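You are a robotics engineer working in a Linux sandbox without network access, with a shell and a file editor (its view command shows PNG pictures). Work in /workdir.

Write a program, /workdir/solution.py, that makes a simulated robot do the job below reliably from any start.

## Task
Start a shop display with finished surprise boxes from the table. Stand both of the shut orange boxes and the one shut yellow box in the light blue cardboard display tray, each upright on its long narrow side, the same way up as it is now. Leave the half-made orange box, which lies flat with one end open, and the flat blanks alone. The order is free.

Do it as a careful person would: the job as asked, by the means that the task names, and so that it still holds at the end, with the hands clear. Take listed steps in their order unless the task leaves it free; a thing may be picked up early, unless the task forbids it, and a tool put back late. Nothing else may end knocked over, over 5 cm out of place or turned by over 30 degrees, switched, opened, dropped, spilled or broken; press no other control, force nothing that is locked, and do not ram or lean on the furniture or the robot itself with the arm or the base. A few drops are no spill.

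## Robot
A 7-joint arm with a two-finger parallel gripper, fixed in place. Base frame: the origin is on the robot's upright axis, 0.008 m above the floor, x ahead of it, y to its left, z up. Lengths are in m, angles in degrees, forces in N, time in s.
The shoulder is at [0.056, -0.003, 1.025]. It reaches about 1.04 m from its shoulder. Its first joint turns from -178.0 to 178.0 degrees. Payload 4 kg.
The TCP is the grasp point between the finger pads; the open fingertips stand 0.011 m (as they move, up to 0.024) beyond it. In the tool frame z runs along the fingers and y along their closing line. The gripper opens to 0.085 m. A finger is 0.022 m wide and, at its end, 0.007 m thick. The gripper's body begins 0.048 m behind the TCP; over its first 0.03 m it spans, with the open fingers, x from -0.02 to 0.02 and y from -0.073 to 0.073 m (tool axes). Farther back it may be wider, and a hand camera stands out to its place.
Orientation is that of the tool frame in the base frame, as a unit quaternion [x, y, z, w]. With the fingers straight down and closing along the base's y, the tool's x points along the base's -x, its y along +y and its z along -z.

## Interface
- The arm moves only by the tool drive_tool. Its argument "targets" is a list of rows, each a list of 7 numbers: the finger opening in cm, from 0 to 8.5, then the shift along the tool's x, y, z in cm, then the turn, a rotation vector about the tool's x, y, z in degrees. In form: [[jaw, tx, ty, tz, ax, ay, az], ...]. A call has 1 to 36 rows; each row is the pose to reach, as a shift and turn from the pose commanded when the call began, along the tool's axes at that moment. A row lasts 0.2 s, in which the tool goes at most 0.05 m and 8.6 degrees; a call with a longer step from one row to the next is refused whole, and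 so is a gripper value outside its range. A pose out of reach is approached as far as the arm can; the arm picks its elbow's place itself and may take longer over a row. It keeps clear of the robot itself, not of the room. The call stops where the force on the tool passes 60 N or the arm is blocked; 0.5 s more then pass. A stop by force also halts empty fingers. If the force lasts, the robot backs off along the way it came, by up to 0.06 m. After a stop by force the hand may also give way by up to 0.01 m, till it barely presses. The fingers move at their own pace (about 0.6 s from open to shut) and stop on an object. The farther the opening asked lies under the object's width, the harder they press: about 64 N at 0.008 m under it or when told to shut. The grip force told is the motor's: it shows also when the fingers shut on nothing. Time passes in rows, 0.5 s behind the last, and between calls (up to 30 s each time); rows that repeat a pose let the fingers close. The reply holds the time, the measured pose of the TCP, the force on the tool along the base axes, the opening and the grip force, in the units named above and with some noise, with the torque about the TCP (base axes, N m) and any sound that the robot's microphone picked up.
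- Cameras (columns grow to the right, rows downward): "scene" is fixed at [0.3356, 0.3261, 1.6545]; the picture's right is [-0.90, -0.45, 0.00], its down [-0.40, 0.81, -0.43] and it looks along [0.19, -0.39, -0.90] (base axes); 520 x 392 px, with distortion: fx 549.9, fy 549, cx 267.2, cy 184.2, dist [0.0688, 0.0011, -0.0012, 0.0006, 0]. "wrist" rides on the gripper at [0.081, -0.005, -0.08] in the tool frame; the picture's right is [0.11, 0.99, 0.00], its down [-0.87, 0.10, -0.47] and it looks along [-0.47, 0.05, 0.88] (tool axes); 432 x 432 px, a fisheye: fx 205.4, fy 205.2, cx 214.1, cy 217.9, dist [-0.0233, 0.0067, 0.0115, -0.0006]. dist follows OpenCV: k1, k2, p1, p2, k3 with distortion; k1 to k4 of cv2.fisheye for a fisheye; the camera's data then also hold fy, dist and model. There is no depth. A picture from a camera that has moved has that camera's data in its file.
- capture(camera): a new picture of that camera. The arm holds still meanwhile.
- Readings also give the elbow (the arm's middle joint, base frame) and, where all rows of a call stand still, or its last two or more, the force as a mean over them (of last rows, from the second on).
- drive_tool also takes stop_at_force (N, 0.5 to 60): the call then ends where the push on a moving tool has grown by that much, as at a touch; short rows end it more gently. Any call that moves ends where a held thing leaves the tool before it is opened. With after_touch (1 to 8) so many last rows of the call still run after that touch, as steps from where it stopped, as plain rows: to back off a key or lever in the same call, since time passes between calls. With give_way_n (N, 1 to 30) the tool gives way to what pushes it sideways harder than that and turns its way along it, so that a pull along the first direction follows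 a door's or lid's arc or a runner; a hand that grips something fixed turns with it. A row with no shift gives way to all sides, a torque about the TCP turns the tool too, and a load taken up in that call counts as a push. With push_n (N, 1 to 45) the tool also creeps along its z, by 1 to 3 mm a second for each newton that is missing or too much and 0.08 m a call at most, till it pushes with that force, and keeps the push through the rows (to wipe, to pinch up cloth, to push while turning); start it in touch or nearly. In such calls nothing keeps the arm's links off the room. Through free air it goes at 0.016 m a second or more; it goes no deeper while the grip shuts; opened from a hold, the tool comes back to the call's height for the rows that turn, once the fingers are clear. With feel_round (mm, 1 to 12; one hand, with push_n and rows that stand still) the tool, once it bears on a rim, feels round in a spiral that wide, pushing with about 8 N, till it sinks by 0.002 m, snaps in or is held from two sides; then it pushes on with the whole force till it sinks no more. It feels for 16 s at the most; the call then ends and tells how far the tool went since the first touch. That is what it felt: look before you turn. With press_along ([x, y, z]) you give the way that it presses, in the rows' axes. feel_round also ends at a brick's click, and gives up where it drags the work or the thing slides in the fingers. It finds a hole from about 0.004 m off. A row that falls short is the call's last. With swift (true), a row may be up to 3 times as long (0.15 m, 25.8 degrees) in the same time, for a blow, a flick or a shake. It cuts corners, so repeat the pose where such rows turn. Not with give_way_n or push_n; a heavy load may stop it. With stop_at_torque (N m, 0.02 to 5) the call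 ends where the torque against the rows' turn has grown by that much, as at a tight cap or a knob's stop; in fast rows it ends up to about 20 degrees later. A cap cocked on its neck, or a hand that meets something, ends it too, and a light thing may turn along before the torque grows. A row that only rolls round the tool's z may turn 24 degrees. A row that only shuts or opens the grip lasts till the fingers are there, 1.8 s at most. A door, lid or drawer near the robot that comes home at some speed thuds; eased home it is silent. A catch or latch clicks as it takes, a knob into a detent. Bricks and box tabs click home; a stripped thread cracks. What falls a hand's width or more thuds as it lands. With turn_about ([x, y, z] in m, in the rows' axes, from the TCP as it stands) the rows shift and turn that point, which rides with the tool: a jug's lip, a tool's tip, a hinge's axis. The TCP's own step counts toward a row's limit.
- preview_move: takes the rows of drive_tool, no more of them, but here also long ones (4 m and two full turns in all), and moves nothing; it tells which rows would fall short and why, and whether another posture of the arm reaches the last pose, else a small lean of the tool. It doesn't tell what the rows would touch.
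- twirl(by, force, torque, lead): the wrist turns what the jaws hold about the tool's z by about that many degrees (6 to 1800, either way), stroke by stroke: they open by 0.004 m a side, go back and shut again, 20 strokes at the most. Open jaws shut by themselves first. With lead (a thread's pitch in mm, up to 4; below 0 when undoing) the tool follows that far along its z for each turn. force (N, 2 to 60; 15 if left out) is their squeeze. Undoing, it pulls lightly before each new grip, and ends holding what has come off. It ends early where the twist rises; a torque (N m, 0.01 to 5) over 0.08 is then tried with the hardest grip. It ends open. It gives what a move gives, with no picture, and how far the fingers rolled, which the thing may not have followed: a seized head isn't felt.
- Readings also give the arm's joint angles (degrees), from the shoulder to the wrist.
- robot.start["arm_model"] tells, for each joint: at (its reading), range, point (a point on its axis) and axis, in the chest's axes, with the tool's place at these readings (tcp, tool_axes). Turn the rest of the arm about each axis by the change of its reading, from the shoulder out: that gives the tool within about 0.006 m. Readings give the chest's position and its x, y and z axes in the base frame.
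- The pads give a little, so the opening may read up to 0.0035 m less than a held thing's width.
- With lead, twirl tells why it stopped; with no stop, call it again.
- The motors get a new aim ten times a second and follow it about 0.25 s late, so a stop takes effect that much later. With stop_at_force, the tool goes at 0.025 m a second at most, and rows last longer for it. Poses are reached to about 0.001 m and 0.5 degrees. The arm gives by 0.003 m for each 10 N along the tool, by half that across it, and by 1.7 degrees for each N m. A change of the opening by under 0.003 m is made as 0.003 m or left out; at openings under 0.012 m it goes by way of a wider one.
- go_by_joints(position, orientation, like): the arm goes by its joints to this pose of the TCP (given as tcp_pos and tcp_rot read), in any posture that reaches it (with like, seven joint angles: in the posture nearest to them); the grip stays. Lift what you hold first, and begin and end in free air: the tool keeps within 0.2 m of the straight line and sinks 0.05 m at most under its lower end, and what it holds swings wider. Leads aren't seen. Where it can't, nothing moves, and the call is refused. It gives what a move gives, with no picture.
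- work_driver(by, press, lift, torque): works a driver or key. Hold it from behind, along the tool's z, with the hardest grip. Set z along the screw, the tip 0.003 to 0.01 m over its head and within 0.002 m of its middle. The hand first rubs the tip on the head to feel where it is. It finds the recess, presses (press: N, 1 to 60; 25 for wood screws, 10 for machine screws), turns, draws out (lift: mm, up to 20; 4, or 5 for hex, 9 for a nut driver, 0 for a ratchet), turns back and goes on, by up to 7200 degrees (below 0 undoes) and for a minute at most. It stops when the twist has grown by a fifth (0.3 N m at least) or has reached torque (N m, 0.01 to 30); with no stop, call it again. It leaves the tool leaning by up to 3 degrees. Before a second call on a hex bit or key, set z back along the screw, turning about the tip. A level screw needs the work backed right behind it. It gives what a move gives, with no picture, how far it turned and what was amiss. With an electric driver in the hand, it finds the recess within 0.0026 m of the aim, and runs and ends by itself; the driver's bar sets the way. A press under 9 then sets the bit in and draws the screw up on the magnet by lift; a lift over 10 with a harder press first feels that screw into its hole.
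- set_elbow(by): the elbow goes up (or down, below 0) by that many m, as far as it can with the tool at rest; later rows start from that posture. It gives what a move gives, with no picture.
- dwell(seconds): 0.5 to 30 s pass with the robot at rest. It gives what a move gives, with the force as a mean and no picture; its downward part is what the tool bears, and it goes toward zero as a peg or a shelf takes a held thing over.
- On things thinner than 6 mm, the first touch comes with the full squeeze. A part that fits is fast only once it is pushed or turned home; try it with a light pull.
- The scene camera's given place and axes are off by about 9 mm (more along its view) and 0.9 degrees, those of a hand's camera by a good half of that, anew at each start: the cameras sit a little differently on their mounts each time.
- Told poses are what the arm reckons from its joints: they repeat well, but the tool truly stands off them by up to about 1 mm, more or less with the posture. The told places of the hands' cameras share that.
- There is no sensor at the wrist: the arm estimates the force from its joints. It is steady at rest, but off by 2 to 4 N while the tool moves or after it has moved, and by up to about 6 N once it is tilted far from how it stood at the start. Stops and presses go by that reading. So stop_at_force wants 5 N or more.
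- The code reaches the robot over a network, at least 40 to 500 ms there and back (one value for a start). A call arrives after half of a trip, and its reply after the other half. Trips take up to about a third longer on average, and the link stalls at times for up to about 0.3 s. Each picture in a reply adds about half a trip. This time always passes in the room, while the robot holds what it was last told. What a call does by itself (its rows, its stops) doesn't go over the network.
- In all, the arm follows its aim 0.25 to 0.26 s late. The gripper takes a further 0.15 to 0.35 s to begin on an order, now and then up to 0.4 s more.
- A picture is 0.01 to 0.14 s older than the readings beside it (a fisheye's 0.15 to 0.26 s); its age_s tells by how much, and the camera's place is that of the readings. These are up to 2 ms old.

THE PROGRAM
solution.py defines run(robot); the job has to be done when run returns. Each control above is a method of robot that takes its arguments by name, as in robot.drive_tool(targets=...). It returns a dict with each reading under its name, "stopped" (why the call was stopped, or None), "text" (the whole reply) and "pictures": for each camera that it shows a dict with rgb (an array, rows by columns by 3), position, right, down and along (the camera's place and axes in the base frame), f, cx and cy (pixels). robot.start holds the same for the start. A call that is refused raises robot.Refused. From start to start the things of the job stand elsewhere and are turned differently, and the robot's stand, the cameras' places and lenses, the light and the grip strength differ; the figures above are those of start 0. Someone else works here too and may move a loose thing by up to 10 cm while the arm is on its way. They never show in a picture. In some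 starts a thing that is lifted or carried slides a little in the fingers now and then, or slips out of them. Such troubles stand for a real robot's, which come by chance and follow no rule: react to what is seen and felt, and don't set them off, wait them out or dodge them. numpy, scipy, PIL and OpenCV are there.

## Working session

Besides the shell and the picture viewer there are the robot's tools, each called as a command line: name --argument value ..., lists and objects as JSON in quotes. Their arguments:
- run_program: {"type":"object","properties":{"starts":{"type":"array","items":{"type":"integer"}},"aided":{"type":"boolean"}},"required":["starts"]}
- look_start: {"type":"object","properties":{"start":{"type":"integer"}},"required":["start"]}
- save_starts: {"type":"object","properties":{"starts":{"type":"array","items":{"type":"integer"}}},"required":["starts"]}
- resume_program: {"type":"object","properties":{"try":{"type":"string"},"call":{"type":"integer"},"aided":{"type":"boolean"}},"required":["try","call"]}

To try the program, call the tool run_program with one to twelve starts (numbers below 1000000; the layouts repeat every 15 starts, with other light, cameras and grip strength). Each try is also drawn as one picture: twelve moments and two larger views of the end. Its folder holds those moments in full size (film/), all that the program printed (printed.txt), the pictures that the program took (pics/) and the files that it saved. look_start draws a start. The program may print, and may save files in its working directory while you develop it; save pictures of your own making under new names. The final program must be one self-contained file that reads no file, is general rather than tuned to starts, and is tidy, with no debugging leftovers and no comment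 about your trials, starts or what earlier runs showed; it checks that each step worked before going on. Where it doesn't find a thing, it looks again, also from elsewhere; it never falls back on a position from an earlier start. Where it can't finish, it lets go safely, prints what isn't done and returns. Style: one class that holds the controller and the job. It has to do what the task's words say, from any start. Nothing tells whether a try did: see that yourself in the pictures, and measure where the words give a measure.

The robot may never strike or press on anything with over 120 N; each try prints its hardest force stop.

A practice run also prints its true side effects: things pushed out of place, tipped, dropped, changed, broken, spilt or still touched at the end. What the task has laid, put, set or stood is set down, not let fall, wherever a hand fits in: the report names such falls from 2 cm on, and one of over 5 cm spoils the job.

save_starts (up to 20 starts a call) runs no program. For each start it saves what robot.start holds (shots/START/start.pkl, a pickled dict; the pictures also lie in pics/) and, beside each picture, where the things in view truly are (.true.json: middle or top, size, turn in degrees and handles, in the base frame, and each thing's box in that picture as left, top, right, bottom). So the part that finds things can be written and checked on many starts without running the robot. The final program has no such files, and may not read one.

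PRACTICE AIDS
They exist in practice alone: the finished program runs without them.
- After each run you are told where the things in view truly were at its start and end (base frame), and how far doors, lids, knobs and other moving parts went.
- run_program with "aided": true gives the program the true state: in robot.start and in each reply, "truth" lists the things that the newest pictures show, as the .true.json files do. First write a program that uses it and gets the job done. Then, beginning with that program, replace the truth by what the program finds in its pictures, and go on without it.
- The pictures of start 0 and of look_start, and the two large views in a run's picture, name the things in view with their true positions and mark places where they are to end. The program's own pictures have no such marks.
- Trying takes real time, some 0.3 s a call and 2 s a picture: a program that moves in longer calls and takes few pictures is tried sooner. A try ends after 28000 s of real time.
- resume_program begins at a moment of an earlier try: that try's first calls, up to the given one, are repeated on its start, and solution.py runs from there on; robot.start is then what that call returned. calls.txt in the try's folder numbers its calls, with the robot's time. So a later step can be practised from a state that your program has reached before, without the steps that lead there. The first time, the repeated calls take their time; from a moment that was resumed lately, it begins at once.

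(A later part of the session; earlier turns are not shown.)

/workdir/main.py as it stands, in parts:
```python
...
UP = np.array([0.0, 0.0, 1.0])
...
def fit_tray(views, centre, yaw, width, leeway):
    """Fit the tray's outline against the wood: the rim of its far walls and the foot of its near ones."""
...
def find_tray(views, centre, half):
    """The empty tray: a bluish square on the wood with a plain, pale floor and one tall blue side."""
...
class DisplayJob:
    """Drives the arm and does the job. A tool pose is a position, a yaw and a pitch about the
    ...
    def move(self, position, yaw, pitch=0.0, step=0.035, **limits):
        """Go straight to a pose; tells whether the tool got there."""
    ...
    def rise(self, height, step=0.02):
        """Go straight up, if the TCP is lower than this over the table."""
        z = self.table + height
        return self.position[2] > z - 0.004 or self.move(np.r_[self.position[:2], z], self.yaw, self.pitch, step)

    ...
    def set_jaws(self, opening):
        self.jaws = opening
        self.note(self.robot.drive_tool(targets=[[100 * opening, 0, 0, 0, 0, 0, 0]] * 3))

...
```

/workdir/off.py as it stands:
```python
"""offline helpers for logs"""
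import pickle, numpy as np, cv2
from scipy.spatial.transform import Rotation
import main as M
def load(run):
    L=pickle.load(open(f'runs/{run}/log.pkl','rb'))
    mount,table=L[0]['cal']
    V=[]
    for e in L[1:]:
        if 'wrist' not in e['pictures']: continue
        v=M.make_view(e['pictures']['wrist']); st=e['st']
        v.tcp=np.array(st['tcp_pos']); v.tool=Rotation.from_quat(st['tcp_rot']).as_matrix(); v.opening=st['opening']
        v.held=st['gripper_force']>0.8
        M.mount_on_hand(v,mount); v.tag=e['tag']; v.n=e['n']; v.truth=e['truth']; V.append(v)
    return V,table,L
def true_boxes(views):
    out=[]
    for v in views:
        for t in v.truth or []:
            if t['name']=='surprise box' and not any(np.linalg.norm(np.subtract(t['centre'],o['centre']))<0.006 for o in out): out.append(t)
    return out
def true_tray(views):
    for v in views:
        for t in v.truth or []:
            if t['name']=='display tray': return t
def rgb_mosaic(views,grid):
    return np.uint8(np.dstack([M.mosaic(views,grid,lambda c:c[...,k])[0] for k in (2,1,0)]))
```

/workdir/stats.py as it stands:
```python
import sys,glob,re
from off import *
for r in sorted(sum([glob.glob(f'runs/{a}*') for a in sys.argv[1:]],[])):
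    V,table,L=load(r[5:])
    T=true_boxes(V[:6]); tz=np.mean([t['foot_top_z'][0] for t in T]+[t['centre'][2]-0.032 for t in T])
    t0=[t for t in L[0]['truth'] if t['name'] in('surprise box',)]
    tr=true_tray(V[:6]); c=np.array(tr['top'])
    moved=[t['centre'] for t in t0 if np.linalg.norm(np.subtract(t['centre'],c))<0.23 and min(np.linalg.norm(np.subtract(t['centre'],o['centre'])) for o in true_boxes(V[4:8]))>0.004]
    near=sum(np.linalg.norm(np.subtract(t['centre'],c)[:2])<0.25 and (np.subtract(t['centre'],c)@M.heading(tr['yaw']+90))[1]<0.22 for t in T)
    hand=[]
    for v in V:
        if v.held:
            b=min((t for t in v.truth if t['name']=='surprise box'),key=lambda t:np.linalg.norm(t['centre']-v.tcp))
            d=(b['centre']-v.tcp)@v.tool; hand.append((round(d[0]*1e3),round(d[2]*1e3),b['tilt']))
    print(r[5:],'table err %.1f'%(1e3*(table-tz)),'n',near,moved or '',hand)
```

run_program --starts '[35,36,37,38]' --aided true

```text
start 35: the program ran to its end; ended at 274 s after 204 calls; force stops 0; side effects: none; picture: runs/027_start35/film.png
truly, at the start (base frame, m): surprise box middle [0.597, 0.176, 0.778], turned -85.0 degrees; display tray top [0.674, 0.044, 0.747], turned -88.0 degrees; surprise box middle [0.577, 0.221, 0.778], turned -91.0 degrees; surprise box middle [0.547, 0.056, 0.778], turned -18.0 degrees; yellow surprise box lid middle [0.561, 0.099, 0.778], turned to 0.0 degrees (shut 0.0, open 100.0); surprise box middle [0.564, 0.276, 0.778], turned -89.0 degrees; surprise box middle [0.565, 0.304, 0.778], turned -85.0 degrees
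truly, at the end (base frame, m): surprise box middle [0.679, 0.088, 0.78], turned -90.0 degrees; display tray top [0.681, 0.045, 0.747], turned -90.0 degrees; surprise box middle [0.682, 0.044, 0.78], turned 90.0 degrees; surprise box middle [0.68, 0.002, 0.78], turned -90.0 degrees; surprise box middle [0.673, 0.289, 0.778], turned -78.0 degrees; toy car middle [0.656, 0.248, 0.751], turned -15.0 degrees; rightmost orange surprise box lid middle [0.636, 0.043, 0.78], turned to 0.0 degrees (shut 0.0, open 100.0); display tray middle [0.681, 0.045, 0.801], turned -90.0 degrees; toy dinosaur middle [0.766, 0.194, 0.751], turned -53.0 degrees; surprise box middle [0.665, 0.319, 0.778], turned -77.0 degrees; surprise box middle [0.564, 0.276, 0.778], turned -89.0 degrees; toy bottle middle [0.787, 0.113, 0.752], turned 6.0 degrees; toy horse middle [0.792, 0.139, 0.75], turned -98.0 degrees; surprise box middle [0.565, 0.304, 0.778], turned -85.0 degrees; surprise box middle [0.658, 0.346, 0.778], turned -79.0 degrees; toy bicycle middle [0.813, 0.2, 0.748], turned -108.0 degrees
truly, parts that move: yellow surprise box lid turns from 0 (shut) to 100 (open) degrees: 0 at the start, 0 to 0 on the way, 0 at the end; half-made box barcode panel turns from 1 (shut) to 179 (open) degrees: 90 at the start, 90 to 90 on the way, 90 at the end; half-made box top lid tab turns from 0 (shut) to 90 (open) degrees: 90 at the start, 90 to 90 on the way, 90 at the end; half-made box front panel turns from 1 (shut) to 179 (open) degrees: 90 at the start, 90 to 90 on the way, 90 at the end; half-made box top lid turns from 0 (shut) to 100 (open) degrees: -0 at the start, -0 to -0 on the way, -0 at the end; half-made box bottom flap turns from 0 (shut) to 100 (open) degrees: 90 at the start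, 90 to 90 on the way, 90 at the end; half-made box bottom flap tab turns from 0 (shut) to 90 (open) degrees: 0 at the start, 0 to 0 on the way, 0 at the end; second-from-left green surprise box lid tab turns from 0 (shut) to 90 (open) degrees: 90 at the start, 90 to 90 on the way, 90 at the end
tray off [ 0.068 -0.017 -0.   ]
box off [ 0.056 -0.064  0.   ]
tray off [0.028 0.025 0.   ]
Done: all 3 boxes stand in the tray.

start 36: the program ran to its end; ended at 389 s after 265 calls; force stops 0; side effects: none; picture: runs/027_start36/film.png
truly, at the start (base frame, m): surprise box middle [0.534, 0.167, 0.779], turned -84.0 degrees; display tray top [0.656, 0.058, 0.748], turned -84.0 degrees; surprise box middle [0.575, 0.208, 0.779], turned -78.0 degrees; surprise box middle [0.52, 0.014, 0.779], turned 6.0 degrees; yellow surprise box lid middle [0.515, 0.059, 0.779], turned to 0.0 degrees (shut 0.0, open 100.0); half-made box barcode panel middle [0.56, -0.109, 0.76], turned to 90.0 degrees (shut 1.0, open 179.0); half-made box front panel middle [0.589, -0.119, 0.771], turned to 90.0 degrees (shut 1.0, open 179.0); half-made box bottom flap middle [0.571, -0.169, 0.772], turned to 90.0 degrees (shut 0.0, open 100.0); half-made box top lid tab middle [0.603, -0.083, 0.768], turned to 90.0 degrees (shut 0.0, open 90.0); half-made box bottom flap tab middle [0.566, -0.183, 0.772], turned to 0.0 degrees (shut 0.0, open 90.0); half-made box top lid middle [0.605, -0.078, 0.759], turned to -0.0 degrees (shut 0.0, open 100.0); leftmost orange flat box blank front panel middle [0.648, -0.102, 0.749], turned to 3.0 degrees (shut 1.0, open 179.0); rightmost orange flat box blank bottom flap tab middle [0.593, -0.215, 0.751], turned to 0.0 degrees (shut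 0.0, open 90.0); rightmost orange flat box blank bottom flap middle [0.604, -0.206, 0.751], turned to 90.0 degrees (shut 0.0, open 100.0); rightmost orange flat box blank front panel middle [0.643, -0.17, 0.752], turned to 8.0 degrees (shut 1.0, open 179.0); rightmost orange flat box blank top left dust flap middle [0.665, -0.119, 0.752], turned to -0.0 degrees (shut -30.0, open 110.0)
truly, at the end (base frame, m): surprise box middle [0.668, 0.1, 0.781], turned -85.0 degrees; display tray top [0.654, 0.059, 0.748], turned -85.0 degrees; surprise box middle [0.654, 0.058, 0.781], turned -84.0 degrees; surprise box middle [0.66, 0.02, 0.781], turned -85.0 degrees; surprise box middle [0.641, 0.303, 0.779], turned -74.0 degrees; surprise box middle [0.631, 0.332, 0.779], turned -73.0 degrees; toy car middle [0.653, 0.264, 0.752], turned 65.0 degrees; surprise box middle [0.532, 0.284, 0.779], turned -85.0 degrees; surprise box middle [0.622, 0.359, 0.779], turned -75.0 degrees; surprise box middle [0.531, 0.312, 0.779], turned -81.0 degrees; surprise box middle [0.618, 0.384, 0.779], turned -73.0 degrees; surprise box middle [0.526, 0.337, 0.779], turned -80.0 degrees; toy dinosaur middle [0.728, 0.236, 0.752], turned -110.0 degrees; surprise box middle [0.523, 0.362, 0.779], turned -81.0 degrees; surprise box middle [0.616, 0.409, 0.779], turned -73.0 degrees; toy car middle [0.509, 0.266, 0.752], turned 4.0 degrees
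truly, parts that move: yellow surprise box lid turns from 0 (shut) to 100 (open) degrees: 0 at the start, 0 to 0 on the way, 0 at the end; half-made box barcode panel turns from 1 (shut) to 179 (open) degrees: 90 at the start, 90 to 90 on the way, 90 at the end; half-made box front panel turns from 1 (shut) to 179 (open) degrees: 90 at the start, 90 to 90 on the way, 90 at the end; half-made box bottom flap turns from 0 (shut) to 100 (open) degrees: 90 at the start, 90 to 90 on the way, 90 at the end; half-made box top lid tab turns from 0 (shut) to 90 (open) degrees: 90 at the start, 90 to 90 on the way, 90 at the end; half-made box bottom flap tab turns from 0 (shut) to 90 (open) degrees: 0 at the start, 0 to 0 on the way, 0 at the end; half-made box top lid turns from 0 (shut) to 100 (open) degrees: -0 at the start, -0 to -0 on the way, -0 at the end; leftmost orange flat box blank front panel turns from 1 (shut) to 179 (open) degrees: 3 at the start, 3 to 3 on the way, 3 at the end
tray off [ 0.051 -0.048 -0.   ]
box off [0.085 0.014 0.   ]
tray off [-0.049 -0.032  0.   ]
box off [ 0.044 -0.088  0.   ]
Done: all 3 boxes stand in the tray.

start 37: the program ran to its end; ended at 1054 s after 1017 calls; force stops 0; side effects: toy bottle was pushed out of place; display tray was pushed out of place; picture: runs/027_start37/film.png
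truly, at the start (base frame, m): surprise box middle [0.574, 0.143, 0.784], turned 70.0 degrees; display tray top [0.664, 0.022, 0.753], turned -88.0 degrees; surprise box middle [0.567, 0.199, 0.784], turned -91.0 degrees; surprise box middle [0.525, -0.014, 0.784], turned 2.0 degrees; yellow surprise box lid middle [0.523, 0.031, 0.784], turned to 0.0 degrees (shut 0.0, open 100.0); half-made box barcode panel middle [0.558, -0.139, 0.764], turned to 90.0 degrees (shut 1.0, open 179.0); half-made box front panel middle [0.587, -0.152, 0.775], turned to 90.0 degrees (shut 1.0, open 179.0); half-made box top lid tab middle [0.602, -0.116, 0.773], turned to 90.0 degrees (shut 0.0, open 90.0); half-made box bottom flap middle [0.565, -0.2, 0.776], turned to 90.0 degrees (shut 0.0, open 100.0); half-made box bottom flap tab middle [0.559, -0.213, 0.777], turned to 0.0 degrees (shut 0.0, open 90.0); half-made box top lid middle [0.605, -0.111, 0.764], turned to -0.0 degrees (shut 0.0, open 100.0); leftmost orange flat box blank front panel middle [0.646, -0.138, 0.754], turned to 3.0 degrees (shut 1.0, open 179.0); leftmost orange surprise box lid middle [0.531, 0.158, 0.784], turned to -0.0 degrees (shut 0.0, open 100.0); rightmost orange flat box blank bottom flap middle [0.596, -0.238, 0.756], turned to 90.0 degrees (shut 0.0, open 100.0); rightmost orange flat box blank bottom flap tab middle [0.585, -0.247, 0.756], turned to 0.0 degrees (shut 0.0, open 90.0); display tray middle [0.664, 0.022, 0.804], turned -88.0 degrees
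truly, at the end (base frame, m): surprise box middle [0.574, 0.145, 0.784], turned 70.0 degrees; display tray top [0.75, 0.021, 0.753], turned -139.0 degrees; surprise box middle [0.568, 0.2, 0.784], turned -90.0 degrees; surprise box middle [0.523, -0.015, 0.784], turned 2.0 degrees; half-made box top lid tab middle [0.602, -0.116, 0.773], turned to 90.0 degrees (shut 0.0, open 90.0); yellow surprise box lid middle [0.521, 0.03, 0.784], turned to 0.0 degrees (shut 0.0, open 100.0); half-made box top lid middle [0.605, -0.111, 0.764], turned to -0.0 degrees (shut 0.0, open 100.0); half-made box front panel middle [0.587, -0.152, 0.775], turned to 90.0 degrees (shut 1.0, open 179.0); half-made box barcode panel middle [0.558, -0.139, 0.764], turned to 90.0 degrees (shut 1.0, open 179.0); leftmost orange flat box blank front panel middle [0.646, -0.138, 0.754], turned to 3.0 degrees (shut 1.0, open 179.0); leftmost orange flat box blank top left dust flap middle [0.688, -0.102, 0.753], turned to -0.0 degrees (shut -30.0, open 110.0); rightmost orange flat box blank top left dust flap middle [0.663, -0.156, 0.756], turned to -0.0 degrees (shut -30.0, open 110.0); half-made box bottom flap middle [0.565, -0.2, 0.776], turned to 90.0 degrees (shut 0.0, open 100.0); half-made box bottom flap tab middle [0.559, -0.213, 0.777], turned to 0.0 degrees (shut 0.0, open 90.0); leftmost orange flat box blank top lid middle [0.702, -0.14, 0.752], turned to 90.0 degrees (shut 0.0, open 100.0); display tray middle [0.75, 0.021, 0.804], turned -139.0 degrees
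truly, parts that move: yellow surprise box lid turns from 0 (shut) to 100 (open) degrees: 0 at the start, 0 to 0 on the way, 0 at the end; half-made box barcode panel turns from 1 (shut) to 179 (open) degrees: 90 at the start, 90 to 90 on the way, 90 at the end; half-made box front panel turns from 1 (shut) to 179 (open) degrees: 90 at the start, 90 to 90 on the way, 90 at the end; half-made box top lid tab turns from 0 (shut) to 90 (open) degrees: 90 at the start, 90 to 90 on the way, 90 at the end; half-made box bottom flap turns from 0 (shut) to 100 (open) degrees: 90 at the start, 90 to 90 on the way, 90 at the end; half-made box bottom flap tab turns from 0 (shut) to 90 (open) degrees: 0 at the start, 0 to 0 on the way, 0 at the end; half-made box top lid turns from 0 (shut) to 100 (open) degrees: -0 at the start, -0 to -0 on the way, -0 at the end; leftmost orange flat box blank front panel turns from 1 (shut) to 179 (open) degrees: 3 at the start, 3 to 3 on the way, 3 at the end
tray off [0.065 0.026 0.   ]
box off [-0.025  0.052  0.   ]
tray off [0.063 0.027 0.   ]
box off [-0.031  0.05   0.   ]
Not done: 3 of the 3 boxes could not be stood in the tray.

start 38: the program ran to its end; ended at 404 s after 321 calls; force stops 0; side effects: none; picture: runs/027_start38/film.png
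truly, at the start (base frame, m): surprise box middle [0.548, 0.111, 0.786], turned -89.0 degrees; display tray top [0.661, -0.007, 0.755], turned -89.0 degrees; surprise box middle [0.544, 0.157, 0.786], turned 79.0 degrees; surprise box middle [0.531, 0.003, 0.786], turned 17.0 degrees; half-made box barcode panel middle [0.551, -0.166, 0.766], turned to 90.0 degrees (shut 1.0, open 179.0); yellow surprise box lid middle [0.517, 0.046, 0.786], turned to 0.0 degrees (shut 0.0, open 100.0); half-made box front panel middle [0.58, -0.179, 0.777], turned to 90.0 degrees (shut 1.0, open 179.0); half-made box bottom flap middle [0.557, -0.227, 0.779], turned to 90.0 degrees (shut 0.0, open 100.0); half-made box bottom flap tab middle [0.551, -0.24, 0.779], turned to 0.0 degrees (shut 0.0, open 90.0); leftmost orange flat box blank front panel middle [0.64, -0.166, 0.756], turned to 3.0 degrees (shut 1.0, open 179.0); rightmost orange flat box blank bottom flap middle [0.587, -0.266, 0.758], turned to 90.0 degrees (shut 0.0, open 100.0); rightmost orange flat box blank bottom flap tab middle [0.576, -0.274, 0.758], turned to 0.0 degrees (shut 0.0, open 90.0); display tray middle [0.661, -0.007, 0.81], turned -89.0 degrees; rightmost orange flat box blank front panel middle [0.629, -0.233, 0.759], turned to 8.0 degrees (shut 1.0, open 179.0); rightmost orange flat box blank top left dust flap middle [0.656, -0.185, 0.758], turned to -0.0 degrees (shut -30.0, open 110.0); rightmost orange surprise box lid middle [0.499, 0.165, 0.786], turned to 0.0 degrees (shut 0.0, open 100.0)
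truly, at the end (base frame, m): surprise box middle [0.709, 0.033, 0.787], turned -94.0 degrees; display tray top [0.708, -0.011, 0.755], turned -94.0 degrees; surprise box middle [0.707, -0.01, 0.787], turned -94.0 degrees; surprise box middle [0.703, -0.052, 0.787], turned -93.0 degrees; surprise box middle [0.556, 0.228, 0.786], turned -90.0 degrees; surprise box middle [0.666, 0.238, 0.786], turned -79.0 degrees; display tray middle [0.708, -0.011, 0.81], turned -94.0 degrees; surprise box middle [0.557, 0.256, 0.786], turned -86.0 degrees; surprise box middle [0.658, 0.268, 0.786], turned -78.0 degrees; surprise box middle [0.554, 0.281, 0.786], turned -85.0 degrees; toy horse middle [0.781, 0.085, 0.758], turned -99.0 degrees; surprise box middle [0.652, 0.296, 0.786], turned -80.0 degrees; toy dinosaur middle [0.781, 0.139, 0.759], turned -124.0 degrees; surprise box middle [0.553, 0.306, 0.786], turned -86.0 degrees; surprise box middle [0.65, 0.321, 0.786], turned -78.0 degrees; toy football middle [0.821, 0.103, 0.762], turned -89.0 degrees
truly, parts that move: half-made box barcode panel turns from 1 (shut) to 179 (open) degrees: 90 at the start, 90 to 90 on the way, 90 at the end; yellow surprise box lid turns from 0 (shut) to 100 (open) degrees: 0 at the start, 0 to 0 on the way, 0 at the end; half-made box front panel turns from 1 (shut) to 179 (open) degrees: 90 at the start, 90 to 90 on the way, 90 at the end; half-made box bottom flap turns from 0 (shut) to 100 (open) degrees: 90 at the start, 90 to 90 on the way, 90 at the end; half-made box bottom flap tab turns from 0 (shut) to 90 (open) degrees: 0 at the start, 0 to 0 on the way, 0 at the end; leftmost orange flat box blank front panel turns from 1 (shut) to 179 (open) degrees: 3 at the start,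 3 to 3 on the way, 3 at the end; rightmost orange flat box blank bottom flap turns from 0 (shut) to 100 (open) degrees: 90 at the start, 90 to 90 on the way, 90 at the end; rightmost orange flat box blank bottom flap tab turns from 0 (shut) to 90 (open) degrees: 0 at the start, 0 to 0 on the way, 0 at the end
tray off [0.065 0.026 0.   ]
box off [ 0.083 -0.025  0.   ]
tray off [-0.007 -0.041  0.   ]
box off [0.046 0.027 0.   ]
Done: all 3 boxes stand in the tray.
```

```bash
cd /workdir && grep -h "## pick" runs/016*/trace.txt runs/018*/trace.txt | grep -o "(-\?[0-9]*,))" | sort | uniq -c; python3 - <<'EOF'
from off import *
for r in '027_start36','027_start38':
    V,table,L=load(r)
    w=M.find_tray(V[:6],np.r_[true_tray(V[:6])['top'][:2],table],(0.25,0.35)).width
    for v in V:
        if v.held:
            t=true_tray([v]); f=M.fit_tray([v],np.r_[t['top'][:2],table],t['yaw']+90,w,1e-5)
            print(r,v.n,v.tag,v.tcp.round(3),np.round(t['top'][:2],3),t['yaw']+90,f.centre[:2].round(3),f.support.round(1))
EOF
grep -E "## " runs/027_start36/trace.txt | cut -c1-110
```

```text
     43 (0,))
027_start36 51 transfer/place/look [ 0.707 -0.03   0.895] [0.656 0.058] 6.0 [0.657 0.059] [1. 1. 1. 1.]
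027_start36 56 place/look_down_on/look [ 0.722 -0.031  0.958] [0.656 0.058] 6.0 [0.656 0.059] [1. 1. 1. 1.]
027_start36 60 place/look_down_on/look [0.717 0.101 0.958] [0.656 0.058] 6.0 [0.657 0.059] [0.4 0.9 1.  1. ]
027_start36 64 transfer/place/look [0.661 0.018 0.935] [0.656 0.058] 6.0 [0.654 0.059] [nan 1.  0.5 1. ]
027_start36 135 transfer/place/look [0.644 0.058 0.895] [0.656 0.057] 6.0 [0.654 0.057] [nan  1.  1.  1.]
027_start36 178 transfer/place/look [0.597 0.065 0.934] [0.656 0.057] 6.0 [0.654 0.057] [nan 1.  0.9 0.8]
027_start36 183 place/look_down_on/look [ 0.625 -0.014  0.958] [0.656 0.057] 6.0 [0.655 0.058] [nan 1.  0.2 1. ]
027_start36 187 place/look_down_on/look [0.62  0.119 0.957] [0.656 0.057] 6.0 [0.654 0.057] [1.  0.1 1.  1. ]
027_start36 191 transfer/place/look [0.65  0.097 0.894] [0.656 0.057] 6.0 [0.654 0.057] [nan  1.  1.  1.]
027_start36 248 transfer/place/look [0.654 0.057 0.895] [0.654 0.059] 5.0 [0.653 0.059] [nan  1.  1.  1.]
027_start38 55 transfer/place/look [ 0.729 -0.024  0.901] [ 0.708 -0.011] -4.0 [ 0.708 -0.01 ] [nan  1.  1.  1.]
027_start38 60 place/look_down_on/look [ 0.741 -0.021  0.964] [ 0.708 -0.011] -4.0 [ 0.708 -0.011] [0.5 1.  1.  1. ]
027_start38 64 place/look_down_on/look [0.738 0.11  0.966] [ 0.708 -0.011] -4.0 [ 0.707 -0.009] [1.  1.  0.8 1. ]
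027_start38 68 transfer/place/look [ 0.703 -0.051  0.902] [ 0.708 -0.011] -4.0 [ 0.706 -0.01 ] [nan 1.  0.8 1. ]
027_start38 142 transfer/place/look [ 0.707 -0.01   0.903] [ 0.708 -0.011] -4.0 [ 0.706 -0.01 ] [nan 1.  0.9 1. ]
027_start38 189 transfer/place/look [ 0.704 -0.009  0.901] [ 0.708 -0.011] -4.0 [ 0.706 -0.01 ] [nan 1.  0.8 1. ]
027_start38 194 place/look_down_on/look [ 0.712 -0.146  0.964] [ 0.708 -0.011] -4.0 [ 0.707 -0.011] [0.8 1.  1.  1. ]
027_start38 198 place/look_down_on/look [ 0.716 -0.014  0.966] [ 0.708 -0.011] -4.0 [ 0.706 -0.011] [0.6 0.9 0.8 1. ]
027_start38 202 transfer/place/look [ 0.704 -0.009  0.9  ] [ 0.708 -0.011] -4.0 [ 0.706 -0.01 ] [nan 1.  0.9 1. ]
027_start38 207 place/look_down_on/look [ 0.711 -0.146  0.965] [ 0.708 -0.011] -4.0 [ 0.707 -0.011] [0.9 1.  1.  1. ]
027_start38 211 place/look_down_on/look [ 0.716 -0.016  0.966] [ 0.708 -0.011] -4.0 [ 0.706 -0.012] [0.5 1.  0.8 1. ]
027_start38 215 transfer/place/look [ 0.704 -0.007  0.9  ] [ 0.708 -0.011] -4.0 [ 0.706 -0.01 ] [nan  1.  1.  1.]
027_start38 220 place/look_down_on/look [ 0.711 -0.146  0.966] [ 0.708 -0.011] -4.0 [ 0.707 -0.01 ] [0.7 1.  1.  1. ]
027_start38 224 place/look_down_on/look [ 0.717 -0.014  0.965] [ 0.708 -0.011] -4.0 [ 0.706 -0.011] [0.5 1.  0.8 1. ]
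027_start38 228 transfer/place/look [ 0.703 -0.008  0.901] [ 0.708 -0.011] -4.0 [ 0.706 -0.01 ] [nan  1.  1.  1.]
027_start38 233 place/look_down_on/look [ 0.711 -0.146  0.964] [ 0.708 -0.011] -4.0 [ 0.707 -0.01 ] [1. 1. 1. 1.]
027_start38 237 place/look_down_on/look [ 0.717 -0.014  0.964] [ 0.708 -0.011] -4.0 [ 0.706 -0.011] [0.5 0.9 0.8 1. ]
027_start38 304 transfer/place/look [0.709 0.033 0.9  ] [ 0.708 -0.011] -4.0 [ 0.706 -0.01 ] [nan  1.  1.  1.]
## survey (True, 0.7477, ([0.6541, 0.0582, 0.7477], 5.7, 0.1354), [([0.5757, 0.2084, 0.8115], 11.4, [0.97, 1.0
## pick ('[0.00019757 0.         0.00916829]', [0.0, -0.0, -0.0], [-0.0, -0.0, 0.0], 0.034, (0,))
## scan (None, 0.7477, ([0.6568, 0.0588, 0.7477], 5.7, 0.1354), [([0.5758, 0.2086, 0.8114], 11.5, [0.92, 1.0, 
## pick (None, [0.0118, 0.0024, 0.0], [-0.0, 0.0, 0.0], 0.034, (0,))
## scan (None, 0.7477, ([0.6568, 0.0588, 0.7477], 5.7, 0.1354), [([0.5759, 0.2087, 0.8115], 11.5, [0.85, 1.0, 
## pick ('[ 0.01233137 -0.          0.00914709]', [-0.0119, -0.0012, -0.0], [-0.0, 0.0, 0.0], 0.03, (0,))
## scan (None, 0.7477, ([0.6568, 0.0588, 0.7477], 5.7, 0.1354), [([0.5757, 0.2086, 0.8117], 11.4, [0.97, 1.0, 
## pick ('[2.94244993e-05 0.00000000e+00 9.29507009e-03]', [-0.0, -0.0, -0.0], [-0.0, 0.0, 0.0], 0.026, (0,))
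## scan (None, 0.7477, ([0.6543, 0.0571, 0.7477], 5.7, 0.1354), [([0.5759, 0.2086, 0.8114], 11.4, [0.89, 1.0, 
## pick (None, [-0.0, -0.0, -0.0], [-0.0, 0.0, 0.0], 0.034, (0,))
## scan (None, 0.7477, ([0.6543, 0.0571, 0.7477], 5.7, 0.1354), [([0.5759, 0.2086, 0.8117], 11.4, [0.92, 1.0, 
## pick ('[ 0.00025034 -0.          0.00927496]', [-0.0, -0.0, -0.0], [-0.0, 0.0, 0.0], 0.034, (0,))
## scan (None, 0.7477, ([0.6543, 0.0571, 0.7477], 5.7, 0.1354), [([0.6604, 0.02, 0.8127], 5.1, [1.0, 1.0, 1.0,
```

```bash
cd /workdir && python3 stats.py 027_start36 026; grep -E "^(19[0-9]|20[0-2]) " runs/027_start36/trace.txt | grep -v PREVIEW | cut -c1-150; python3 - <<'EOF'
from off import *
V,table,L=load('027_start36')
for v in V:
    if 130<v.n<215: print(v.n,v.tag[:14],[(t['centre'],t['tilt']) for t in v.truth if t['name']=='surprise box' and abs(t['centre'][1]-0.07)<0.04 and t['centre'][0]>0.58])
EOF
```

```text
026_start39 table err 0.2 n 3  [(0, 24, 1), (0, 24, 1), (1, 25, 0)]
026_start42 table err 0.5 n 3  [(1, 24, 0), (2, 23, 1), (1, 23, 0)]
027_start36 table err 0.7 n 3  [(0, 24, 0), (0, 24, 0), (0, 24, 0), (0, 24, 0), (-12, 23, 0), (1, 23, 0), (1, 22, 0), (1, 22, 0), (1, 22, 0), (0, 23, 0)]
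190 transfer/place/look 279.4 [0.6497, 0.0974, 0.8942] [5.8, -0.0] [2.6, -1.2, 1.0] 0.0197 4.9 q [28, 42, -163] 
192 set_down/sink/move 284.8 [0.6505, 0.0992, 0.8122] [5.8, -0.0] [4.1, -1.3, 0.2] 0.0197 5.1 q [29, 41, -160] 
193 set_down/sink/move 287.8 [0.65, 0.0964, 0.8033] [5.3, -0.1] [3.3, 0.2, 2.8] 0.0197 5.3 q [28, 41, -160] 
194 place/set_down/set_jaws 289.6 [0.6499, 0.0965, 0.8023] [5.3, -0.1] [3.1, -0.5, 0.3] 0.0252 0.1 q [28, 41, -160] 
195 let_go/rise/move 292.0 [0.6501, 0.0969, 0.8439] [5.3, -0.1] [3.1, -0.6, 0.1] 0.0252 0.1 q [29, 42, -161] 
196 let_go/rise/move 293.7 [0.6496, 0.097, 0.9082] [5.3, -0.3] [4.1, -1.2, 0.2] 0.0252 0.0 q [29, 44, -164] 
198 scan/look_down_on/move 295.9 [0.6805, 0.0321, 0.9372] [21.0, 0.1] [3.2, -0.7, -1.7] 0.0847 0.1 q [18, 40, -146] 
199 scan/look_down_on/look 297.3 [0.6805, 0.032, 0.9372] [21.0, 0.1] [3.3, -0.7, -1.7] 0.0847 0.0 q [18, 40, -146] 
202 scan/look_down_on/move 299.7 [0.6751, 0.1416, 0.9373] [29.5, 0.3] [1.9, -1.4, -1.2] 0.0847 0.1 q [27, 38, -149] 
135 transfer/place [([0.656, 0.059, 0.872], 0)]
144 scan/look_down [([0.656, 0.058, 0.781], 0)]
148 scan/look_down [([0.656, 0.058, 0.781], 0)]
152 scan/look_down [([0.656, 0.058, 0.781], 0)]
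157 new/pick/look [([0.656, 0.058, 0.781], 0)]
178 transfer/place [([0.596, 0.065, 0.912], 0)]
183 place/look_dow []
187 place/look_dow []
191 transfer/place [([0.649, 0.097, 0.872], 0)]
200 scan/look_down [([0.668, 0.1, 0.781], 0)]
204 scan/look_down [([0.668, 0.1, 0.781], 0)]
208 scan/look_down [([0.668, 0.1, 0.781], 0)]
213 new/pick/look [([0.668, 0.1, 0.781], 0)]
```

```bash
cd /workdir && cat > probe_tail.py <<'EOF'

def run(robot):
    j=DisplayJob(robot); j.table=0.7477
    def show(tag):
        r=robot.capture(camera='wrist'); T=r['truth']
        b=min((t for t in T if t['name']=='surprise box'),key=lambda t:np.linalg.norm(t['centre']-j.position))
        print(tag,j.position,b['centre'],b['tilt'],b['yaw'],[(t['top'],t['tilt']) for t in T if t['name']=='display tray' and 'top' in t],j.state['gripper_force'])
    show('down')
    j.set_jaws(0.025); show('open')
    for k in range(4):
        j.move(j.position+0.011*UP,j.yaw,0,0.006); show('up')
EOF
cat main.py probe_tail.py > solution.py
```

```text
(no output)
```

resume_program --try "027_start36" --call 193 --aided true

```text
start 36: the program crashed; ended at 288 s after 1 calls; force stops 0; side effects: box orange is still touched; picture: runs/028_start36/film.png
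truly, at the start (base frame, m): surprise box middle [0.534, 0.167, 0.779], turned -84.0 degrees; display tray top [0.656, 0.058, 0.748], turned -84.0 degrees; surprise box middle [0.575, 0.208, 0.779], turned -78.0 degrees; surprise box middle [0.52, 0.014, 0.779], turned 6.0 degrees; yellow surprise box lid middle [0.515, 0.059, 0.779], turned to 0.0 degrees (shut 0.0, open 100.0); half-made box barcode panel middle [0.56, -0.109, 0.76], turned to 90.0 degrees (shut 1.0, open 179.0); half-made box front panel middle [0.589, -0.119, 0.771], turned to 90.0 degrees (shut 1.0, open 179.0); half-made box bottom flap middle [0.571, -0.169, 0.772], turned to 90.0 degrees (shut 0.0, open 100.0); half-made box top lid tab middle [0.603, -0.083, 0.768], turned to 90.0 degrees (shut 0.0, open 90.0); half-made box bottom flap tab middle [0.566, -0.183, 0.772], turned to 0.0 degrees (shut 0.0, open 90.0); half-made box top lid middle [0.605, -0.078, 0.759], turned to -0.0 degrees (shut 0.0, open 100.0); leftmost orange flat box blank front panel middle [0.648, -0.102, 0.749], turned to 3.0 degrees (shut 1.0, open 179.0); rightmost orange flat box blank bottom flap tab middle [0.593, -0.215, 0.751], turned to 0.0 degrees (shut 0.0, open 90.0); rightmost orange flat box blank bottom flap middle [0.604, -0.206, 0.751], turned to 90.0 degrees (shut 0.0, open 100.0); rightmost orange flat box blank front panel middle [0.643, -0.17, 0.752], turned to 8.0 degrees (shut 1.0, open 179.0); rightmost orange flat box blank top left dust flap middle [0.665, -0.119, 0.752], turned to -0.0 degrees (shut -30.0, open 110.0)
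truly, at the end (base frame, m): surprise box middle [0.649, 0.096, 0.781], turned -85.0 degrees; display tray top [0.656, 0.056, 0.748], turned -84.0 degrees; surprise box middle [0.575, 0.208, 0.779], turned -78.0 degrees; surprise box middle [0.661, 0.017, 0.781], turned -85.0 degrees; display tray middle [0.656, 0.056, 0.799], turned -84.0 degrees; rightmost orange surprise box lid tab middle [0.615, 0.208, 0.779], turned to 90.0 degrees (shut 0.0, open 90.0); toy horse middle [0.754, 0.138, 0.751], turned -80.0 degrees; rightmost orange surprise box lid middle [0.619, 0.218, 0.779], turned to 0.0 degrees (shut 0.0, open 100.0); toy bottle middle [0.787, 0.146, 0.753], turned 33.0 degrees; toy bicycle middle [0.77, 0.197, 0.749], turned -72.0 degrees; toy dinosaur middle [0.728, 0.236, 0.752], turned -110.0 degrees; leftmost orange flat box blank top left dust flap middle [0.687, -0.064, 0.748], turned to -0.0 degrees (shut -30.0, open 110.0); toy car middle [0.653, 0.264, 0.752], turned 65.0 degrees; toy telescope middle [0.83, 0.103, 0.757], turned -57.0 degrees; toy football middle [0.807, 0.181, 0.756], turned -84.0 degrees; half-made box top lid middle [0.605, -0.078, 0.759], turned to -0.0 degrees (shut 0.0, open 100.0)
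truly, parts that move: yellow surprise box lid turns from 0 (shut) to 100 (open) degrees: 0 at the start, 0 to 0 on the way, 0 at the end; half-made box barcode panel turns from 1 (shut) to 179 (open) degrees: 90 at the start, 90 to 90 on the way, 90 at the end; half-made box front panel turns from 1 (shut) to 179 (open) degrees: 90 at the start, 90 to 90 on the way, 90 at the end; half-made box bottom flap turns from 0 (shut) to 100 (open) degrees: 90 at the start, 90 to 90 on the way, 90 at the end; half-made box top lid tab turns from 0 (shut) to 90 (open) degrees: 90 at the start, 90 to 90 on the way, 90 at the end; half-made box bottom flap tab turns from 0 (shut) to 90 (open) degrees: 0 at the start, 0 to 0 on the way, 0 at the end; half-made box top lid turns from 0 (shut) to 100 (open) degrees: -0 at the start, -0 to -0 on the way, -0 at the end; leftmost orange flat box blank front panel turns from 1 (shut) to 179 (open) degrees: 3 at the start, 3 to 3 on the way, 3 at the end
Traceback (most recent call last):
  File "solution.py", line 800, in run
    show('down')
    ~~~~^^^^^^^^
  File "solution.py", line 799, in show
    print(tag,j.position,b['centre'],b['tilt'],b['yaw'],[(t['top'],t['tilt']) for t in T if t['name']=='display tray' and 'top' in t],j.state['gripper_force'])
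                                                                   ~^^^^^^^^
KeyError: 'tilt'
```

```bash
cd /workdir && sed -i "s/t\['tilt'\])/t.get('tilt'))/" probe_tail.py && cat main.py probe_tail.py > solution.py
```

```text
(no output)
```

resume_program --try "027_start36" --call 193 --aided true

```text
start 36: the program ran to its end; ended at 297 s after 11 calls; force stops 0; side effects: the hand isn't clear of box orange; picture: runs/029_start36/film.png
truly, at the start (base frame, m): surprise box middle [0.534, 0.167, 0.779], turned -84.0 degrees; display tray top [0.656, 0.058, 0.748], turned -84.0 degrees; surprise box middle [0.575, 0.208, 0.779], turned -78.0 degrees; surprise box middle [0.52, 0.014, 0.779], turned 6.0 degrees; yellow surprise box lid middle [0.515, 0.059, 0.779], turned to 0.0 degrees (shut 0.0, open 100.0); half-made box barcode panel middle [0.56, -0.109, 0.76], turned to 90.0 degrees (shut 1.0, open 179.0); half-made box front panel middle [0.589, -0.119, 0.771], turned to 90.0 degrees (shut 1.0, open 179.0); half-made box bottom flap middle [0.571, -0.169, 0.772], turned to 90.0 degrees (shut 0.0, open 100.0); half-made box top lid tab middle [0.603, -0.083, 0.768], turned to 90.0 degrees (shut 0.0, open 90.0); half-made box bottom flap tab middle [0.566, -0.183, 0.772], turned to 0.0 degrees (shut 0.0, open 90.0); half-made box top lid middle [0.605, -0.078, 0.759], turned to -0.0 degrees (shut 0.0, open 100.0); leftmost orange flat box blank front panel middle [0.648, -0.102, 0.749], turned to 3.0 degrees (shut 1.0, open 179.0); rightmost orange flat box blank bottom flap tab middle [0.593, -0.215, 0.751], turned to 0.0 degrees (shut 0.0, open 90.0); rightmost orange flat box blank bottom flap middle [0.604,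 -0.206, 0.751], turned to 90.0 degrees (shut 0.0, open 100.0); rightmost orange flat box blank front panel middle [0.643, -0.17, 0.752], turned to 8.0 degrees (shut 1.0, open 179.0); rightmost orange flat box blank top left dust flap middle [0.665, -0.119, 0.752], turned to -0.0 degrees (shut -30.0, open 110.0)
truly, at the end (base frame, m): surprise box middle [0.649, 0.098, 0.781], turned -85.0 degrees; display tray top [0.656, 0.058, 0.748], turned -84.0 degrees; surprise box middle [0.575, 0.208, 0.779], turned -78.0 degrees; surprise box middle [0.661, 0.018, 0.781], turned -85.0 degrees; display tray middle [0.656, 0.058, 0.8], turned -84.0 degrees; rightmost orange surprise box lid tab middle [0.615, 0.208, 0.779], turned to 90.0 degrees (shut 0.0, open 90.0); rightmost orange surprise box lid middle [0.619, 0.218, 0.779], turned to 0.0 degrees (shut 0.0, open 100.0); toy horse middle [0.754, 0.138, 0.751], turned -80.0 degrees; toy bottle middle [0.787, 0.146, 0.753], turned 33.0 degrees; toy bicycle middle [0.77, 0.197, 0.749], turned -72.0 degrees; toy dinosaur middle [0.728, 0.236, 0.752], turned -110.0 degrees; leftmost orange flat box blank top left dust flap middle [0.687, -0.064, 0.748], turned to -0.0 degrees (shut -30.0, open 110.0); toy car middle [0.653, 0.264, 0.752], turned 65.0 degrees; toy telescope middle [0.83, 0.103, 0.757], turned -57.0 degrees; toy football middle [0.807, 0.181, 0.756], turned -84.0 degrees; half-made box top lid middle [0.605, -0.078, 0.759], turned to -0.0 degrees (shut 0.0, open 100.0)
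truly, parts that move: yellow surprise box lid turns from 0 (shut) to 100 (open) degrees: 0 at the start, 0 to 0 on the way, 0 at the end; half-made box barcode panel turns from 1 (shut) to 179 (open) degrees: 90 at the start, 90 to 90 on the way, 90 at the end; half-made box front panel turns from 1 (shut) to 179 (open) degrees: 90 at the start, 90 to 90 on the way, 90 at the end; half-made box bottom flap turns from 0 (shut) to 100 (open) degrees: 90 at the start, 90 to 90 on the way, 90 at the end; half-made box top lid tab turns from 0 (shut) to 90 (open) degrees: 90 at the start, 90 to 90 on the way, 90 at the end; half-made box bottom flap tab turns from 0 (shut) to 90 (open) degrees: 0 at the start, 0 to 0 on the way, 0 at the end; half-made box top lid turns from 0 (shut) to 100 (open) degrees: -0 at the start, -0 to -0 on the way, -0 at the end; leftmost orange flat box blank front panel turns from 1 (shut) to 179 (open) degrees: 3 at the start, 3 to 3 on the way, 3 at the end
down [0.6501 0.0964 0.8033] [0.649, 0.096, 0.781] 0 -85.0 [([0.656, 0.056, 0.748], None)] 4.8
open [0.6499 0.0962 0.8018] [0.649, 0.098, 0.781] 0 -85.0 [([0.656, 0.058, 0.748], None)] 0.1
up [0.6501 0.0965 0.8127] [0.649, 0.098, 0.781] 0 -85.0 [([0.656, 0.058, 0.748], None)] 0.1
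up [0.6499 0.0967 0.8237] [0.649, 0.098, 0.781] 0 -85.0 [([0.656, 0.058, 0.748], None)] 0.3
up [0.6503 0.0965 0.8351] [0.649, 0.098, 0.781] 0 -85.0 [([0.656, 0.058, 0.748], None)] 0.1
up [0.6502 0.0966 0.8458] [0.649, 0.098, 0.781] 0 -85.0 [([0.656, 0.058, 0.748], None)] 0.0
```

```bash
cd /workdir && python3 - <<'EOF'
s=open('probe_tail.py').read()
s=s[:s.index("    show('down')")]+"""    show('195')
    j.jaws=0.025; j.rise(0.16); show('196')
    j.jaws=0.085; j.move(np.array([0.6805, 0.0321, 0.9372]),21); show('198')
"""
open('probe_tail.py','w').write(s)
EOF
cat main.py probe_tail.py > solution.py
```

```text
(no output)
```

resume_program --try "027_start36" --call 195 --aided true

```text
start 36: the program ran to its end; ended at 297 s after 5 calls; force stops 0; side effects: none; picture: runs/030_start36/film.png
truly, at the start (base frame, m): surprise box middle [0.534, 0.167, 0.779], turned -84.0 degrees; display tray top [0.656, 0.058, 0.748], turned -84.0 degrees; surprise box middle [0.575, 0.208, 0.779], turned -78.0 degrees; surprise box middle [0.52, 0.014, 0.779], turned 6.0 degrees; yellow surprise box lid middle [0.515, 0.059, 0.779], turned to 0.0 degrees (shut 0.0, open 100.0); half-made box barcode panel middle [0.56, -0.109, 0.76], turned to 90.0 degrees (shut 1.0, open 179.0); half-made box front panel middle [0.589, -0.119, 0.771], turned to 90.0 degrees (shut 1.0, open 179.0); half-made box bottom flap middle [0.571, -0.169, 0.772], turned to 90.0 degrees (shut 0.0, open 100.0); half-made box top lid tab middle [0.603, -0.083, 0.768], turned to 90.0 degrees (shut 0.0, open 90.0); half-made box bottom flap tab middle [0.566, -0.183, 0.772], turned to 0.0 degrees (shut 0.0, open 90.0); half-made box top lid middle [0.605, -0.078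, 0.759], turned to -0.0 degrees (shut 0.0, open 100.0); leftmost orange flat box blank front panel middle [0.648, -0.102, 0.749], turned to 3.0 degrees (shut 1.0, open 179.0); rightmost orange flat box blank bottom flap tab middle [0.593, -0.215, 0.751], turned to 0.0 degrees (shut 0.0, open 90.0); rightmost orange flat box blank bottom flap middle [0.604, -0.206, 0.751], turned to 90.0 degrees (shut 0.0, open 100.0); rightmost orange flat box blank front panel middle [0.643, -0.17, 0.752], turned to 8.0 degrees (shut 1.0, open 179.0); rightmost orange flat box blank top left dust flap middle [0.665, -0.119, 0.752], turned to -0.0 degrees (shut -30.0, open 110.0)
truly, at the end (base frame, m): surprise box middle [0.668, 0.1, 0.781], turned -85.0 degrees; display tray top [0.654, 0.059, 0.748], turned -85.0 degrees; surprise box middle [0.575, 0.208, 0.779], turned -78.0 degrees; surprise box middle [0.66, 0.02, 0.781], turned -85.0 degrees; display tray middle [0.654, 0.059, 0.8], turned -85.0 degrees; leftmost orange flat box blank top left dust flap middle [0.687, -0.064, 0.748], turned to -0.0 degrees (shut -30.0, open 110.0); half-made box top lid tab middle [0.603, -0.083, 0.768], turned to 90.0 degrees (shut 0.0, open 90.0); half-made box top lid middle [0.605, -0.078, 0.759], turned to -0.0 degrees (shut 0.0, open 100.0); picture card middle [0.784, -0.045, 0.752], turned -40.0 degrees; toy horse middle [0.754, 0.138, 0.751], turned -80.0 degrees; leftmost orange flat box blank top lid tab middle [0.717, -0.096, 0.748], turned to -0.0 degrees (shut 0.0, open 90.0); leftmost orange flat box blank top lid middle [0.704, -0.101, 0.748], turned to 90.0 degrees (shut 0.0, open 100.0); leftmost orange flat box blank front panel middle [0.648, -0.102, 0.749], turned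 to 3.0 degrees (shut 1.0, open 179.0); rightmost orange flat box blank top left dust flap middle [0.665, -0.119, 0.752], turned to -0.0 degrees (shut -30.0, open 110.0); toy bottle middle [0.787, 0.146, 0.753], turned 33.0 degrees; toy key ring middle [0.835, 0.056, 0.751], turned -84.0 degrees
truly, parts that move: yellow surprise box lid turns from 0 (shut) to 100 (open) degrees: 0 at the start, 0 to 0 on the way, 0 at the end; half-made box barcode panel turns from 1 (shut) to 179 (open) degrees: 90 at the start, 90 to 90 on the way, 90 at the end; half-made box front panel turns from 1 (shut) to 179 (open) degrees: 90 at the start, 90 to 90 on the way, 90 at the end; half-made box bottom flap turns from 0 (shut) to 100 (open) degrees: 90 at the start, 90 to 90 on the way, 90 at the end; half-made box top lid tab turns from 0 (shut) to 90 (open) degrees: 90 at the start, 90 to 90 on the way, 90 at the end; half-made box bottom flap tab turns from 0 (shut) to 90 (open) degrees: 0 at the start, 0 to 0 on the way, 0 at the end; half-made box top lid turns from 0 (shut) to 100 (open) degrees: -0 at the start, -0 to -0 on the way, -0 at the end; leftmost orange flat box blank front panel turns from 1 (shut) to 179 (open) degrees: 3 at the start, 3 to 3 on the way, 3 at the end
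195 [0.6499 0.097  0.844 ] [0.668, 0.1, 0.781] 0 -85.0 [([0.654, 0.059, 0.748], None)] 0.0
196 [0.6501 0.0972 0.9079] [0.668, 0.1, 0.781] 0 -85.0 [([0.654, 0.059, 0.748], None)] 0.1
198 [0.6807 0.032  0.9372] [0.66, 0.02, 0.781] 0 -85.0 [([0.654, 0.059, 0.748], None)] 0.1
```

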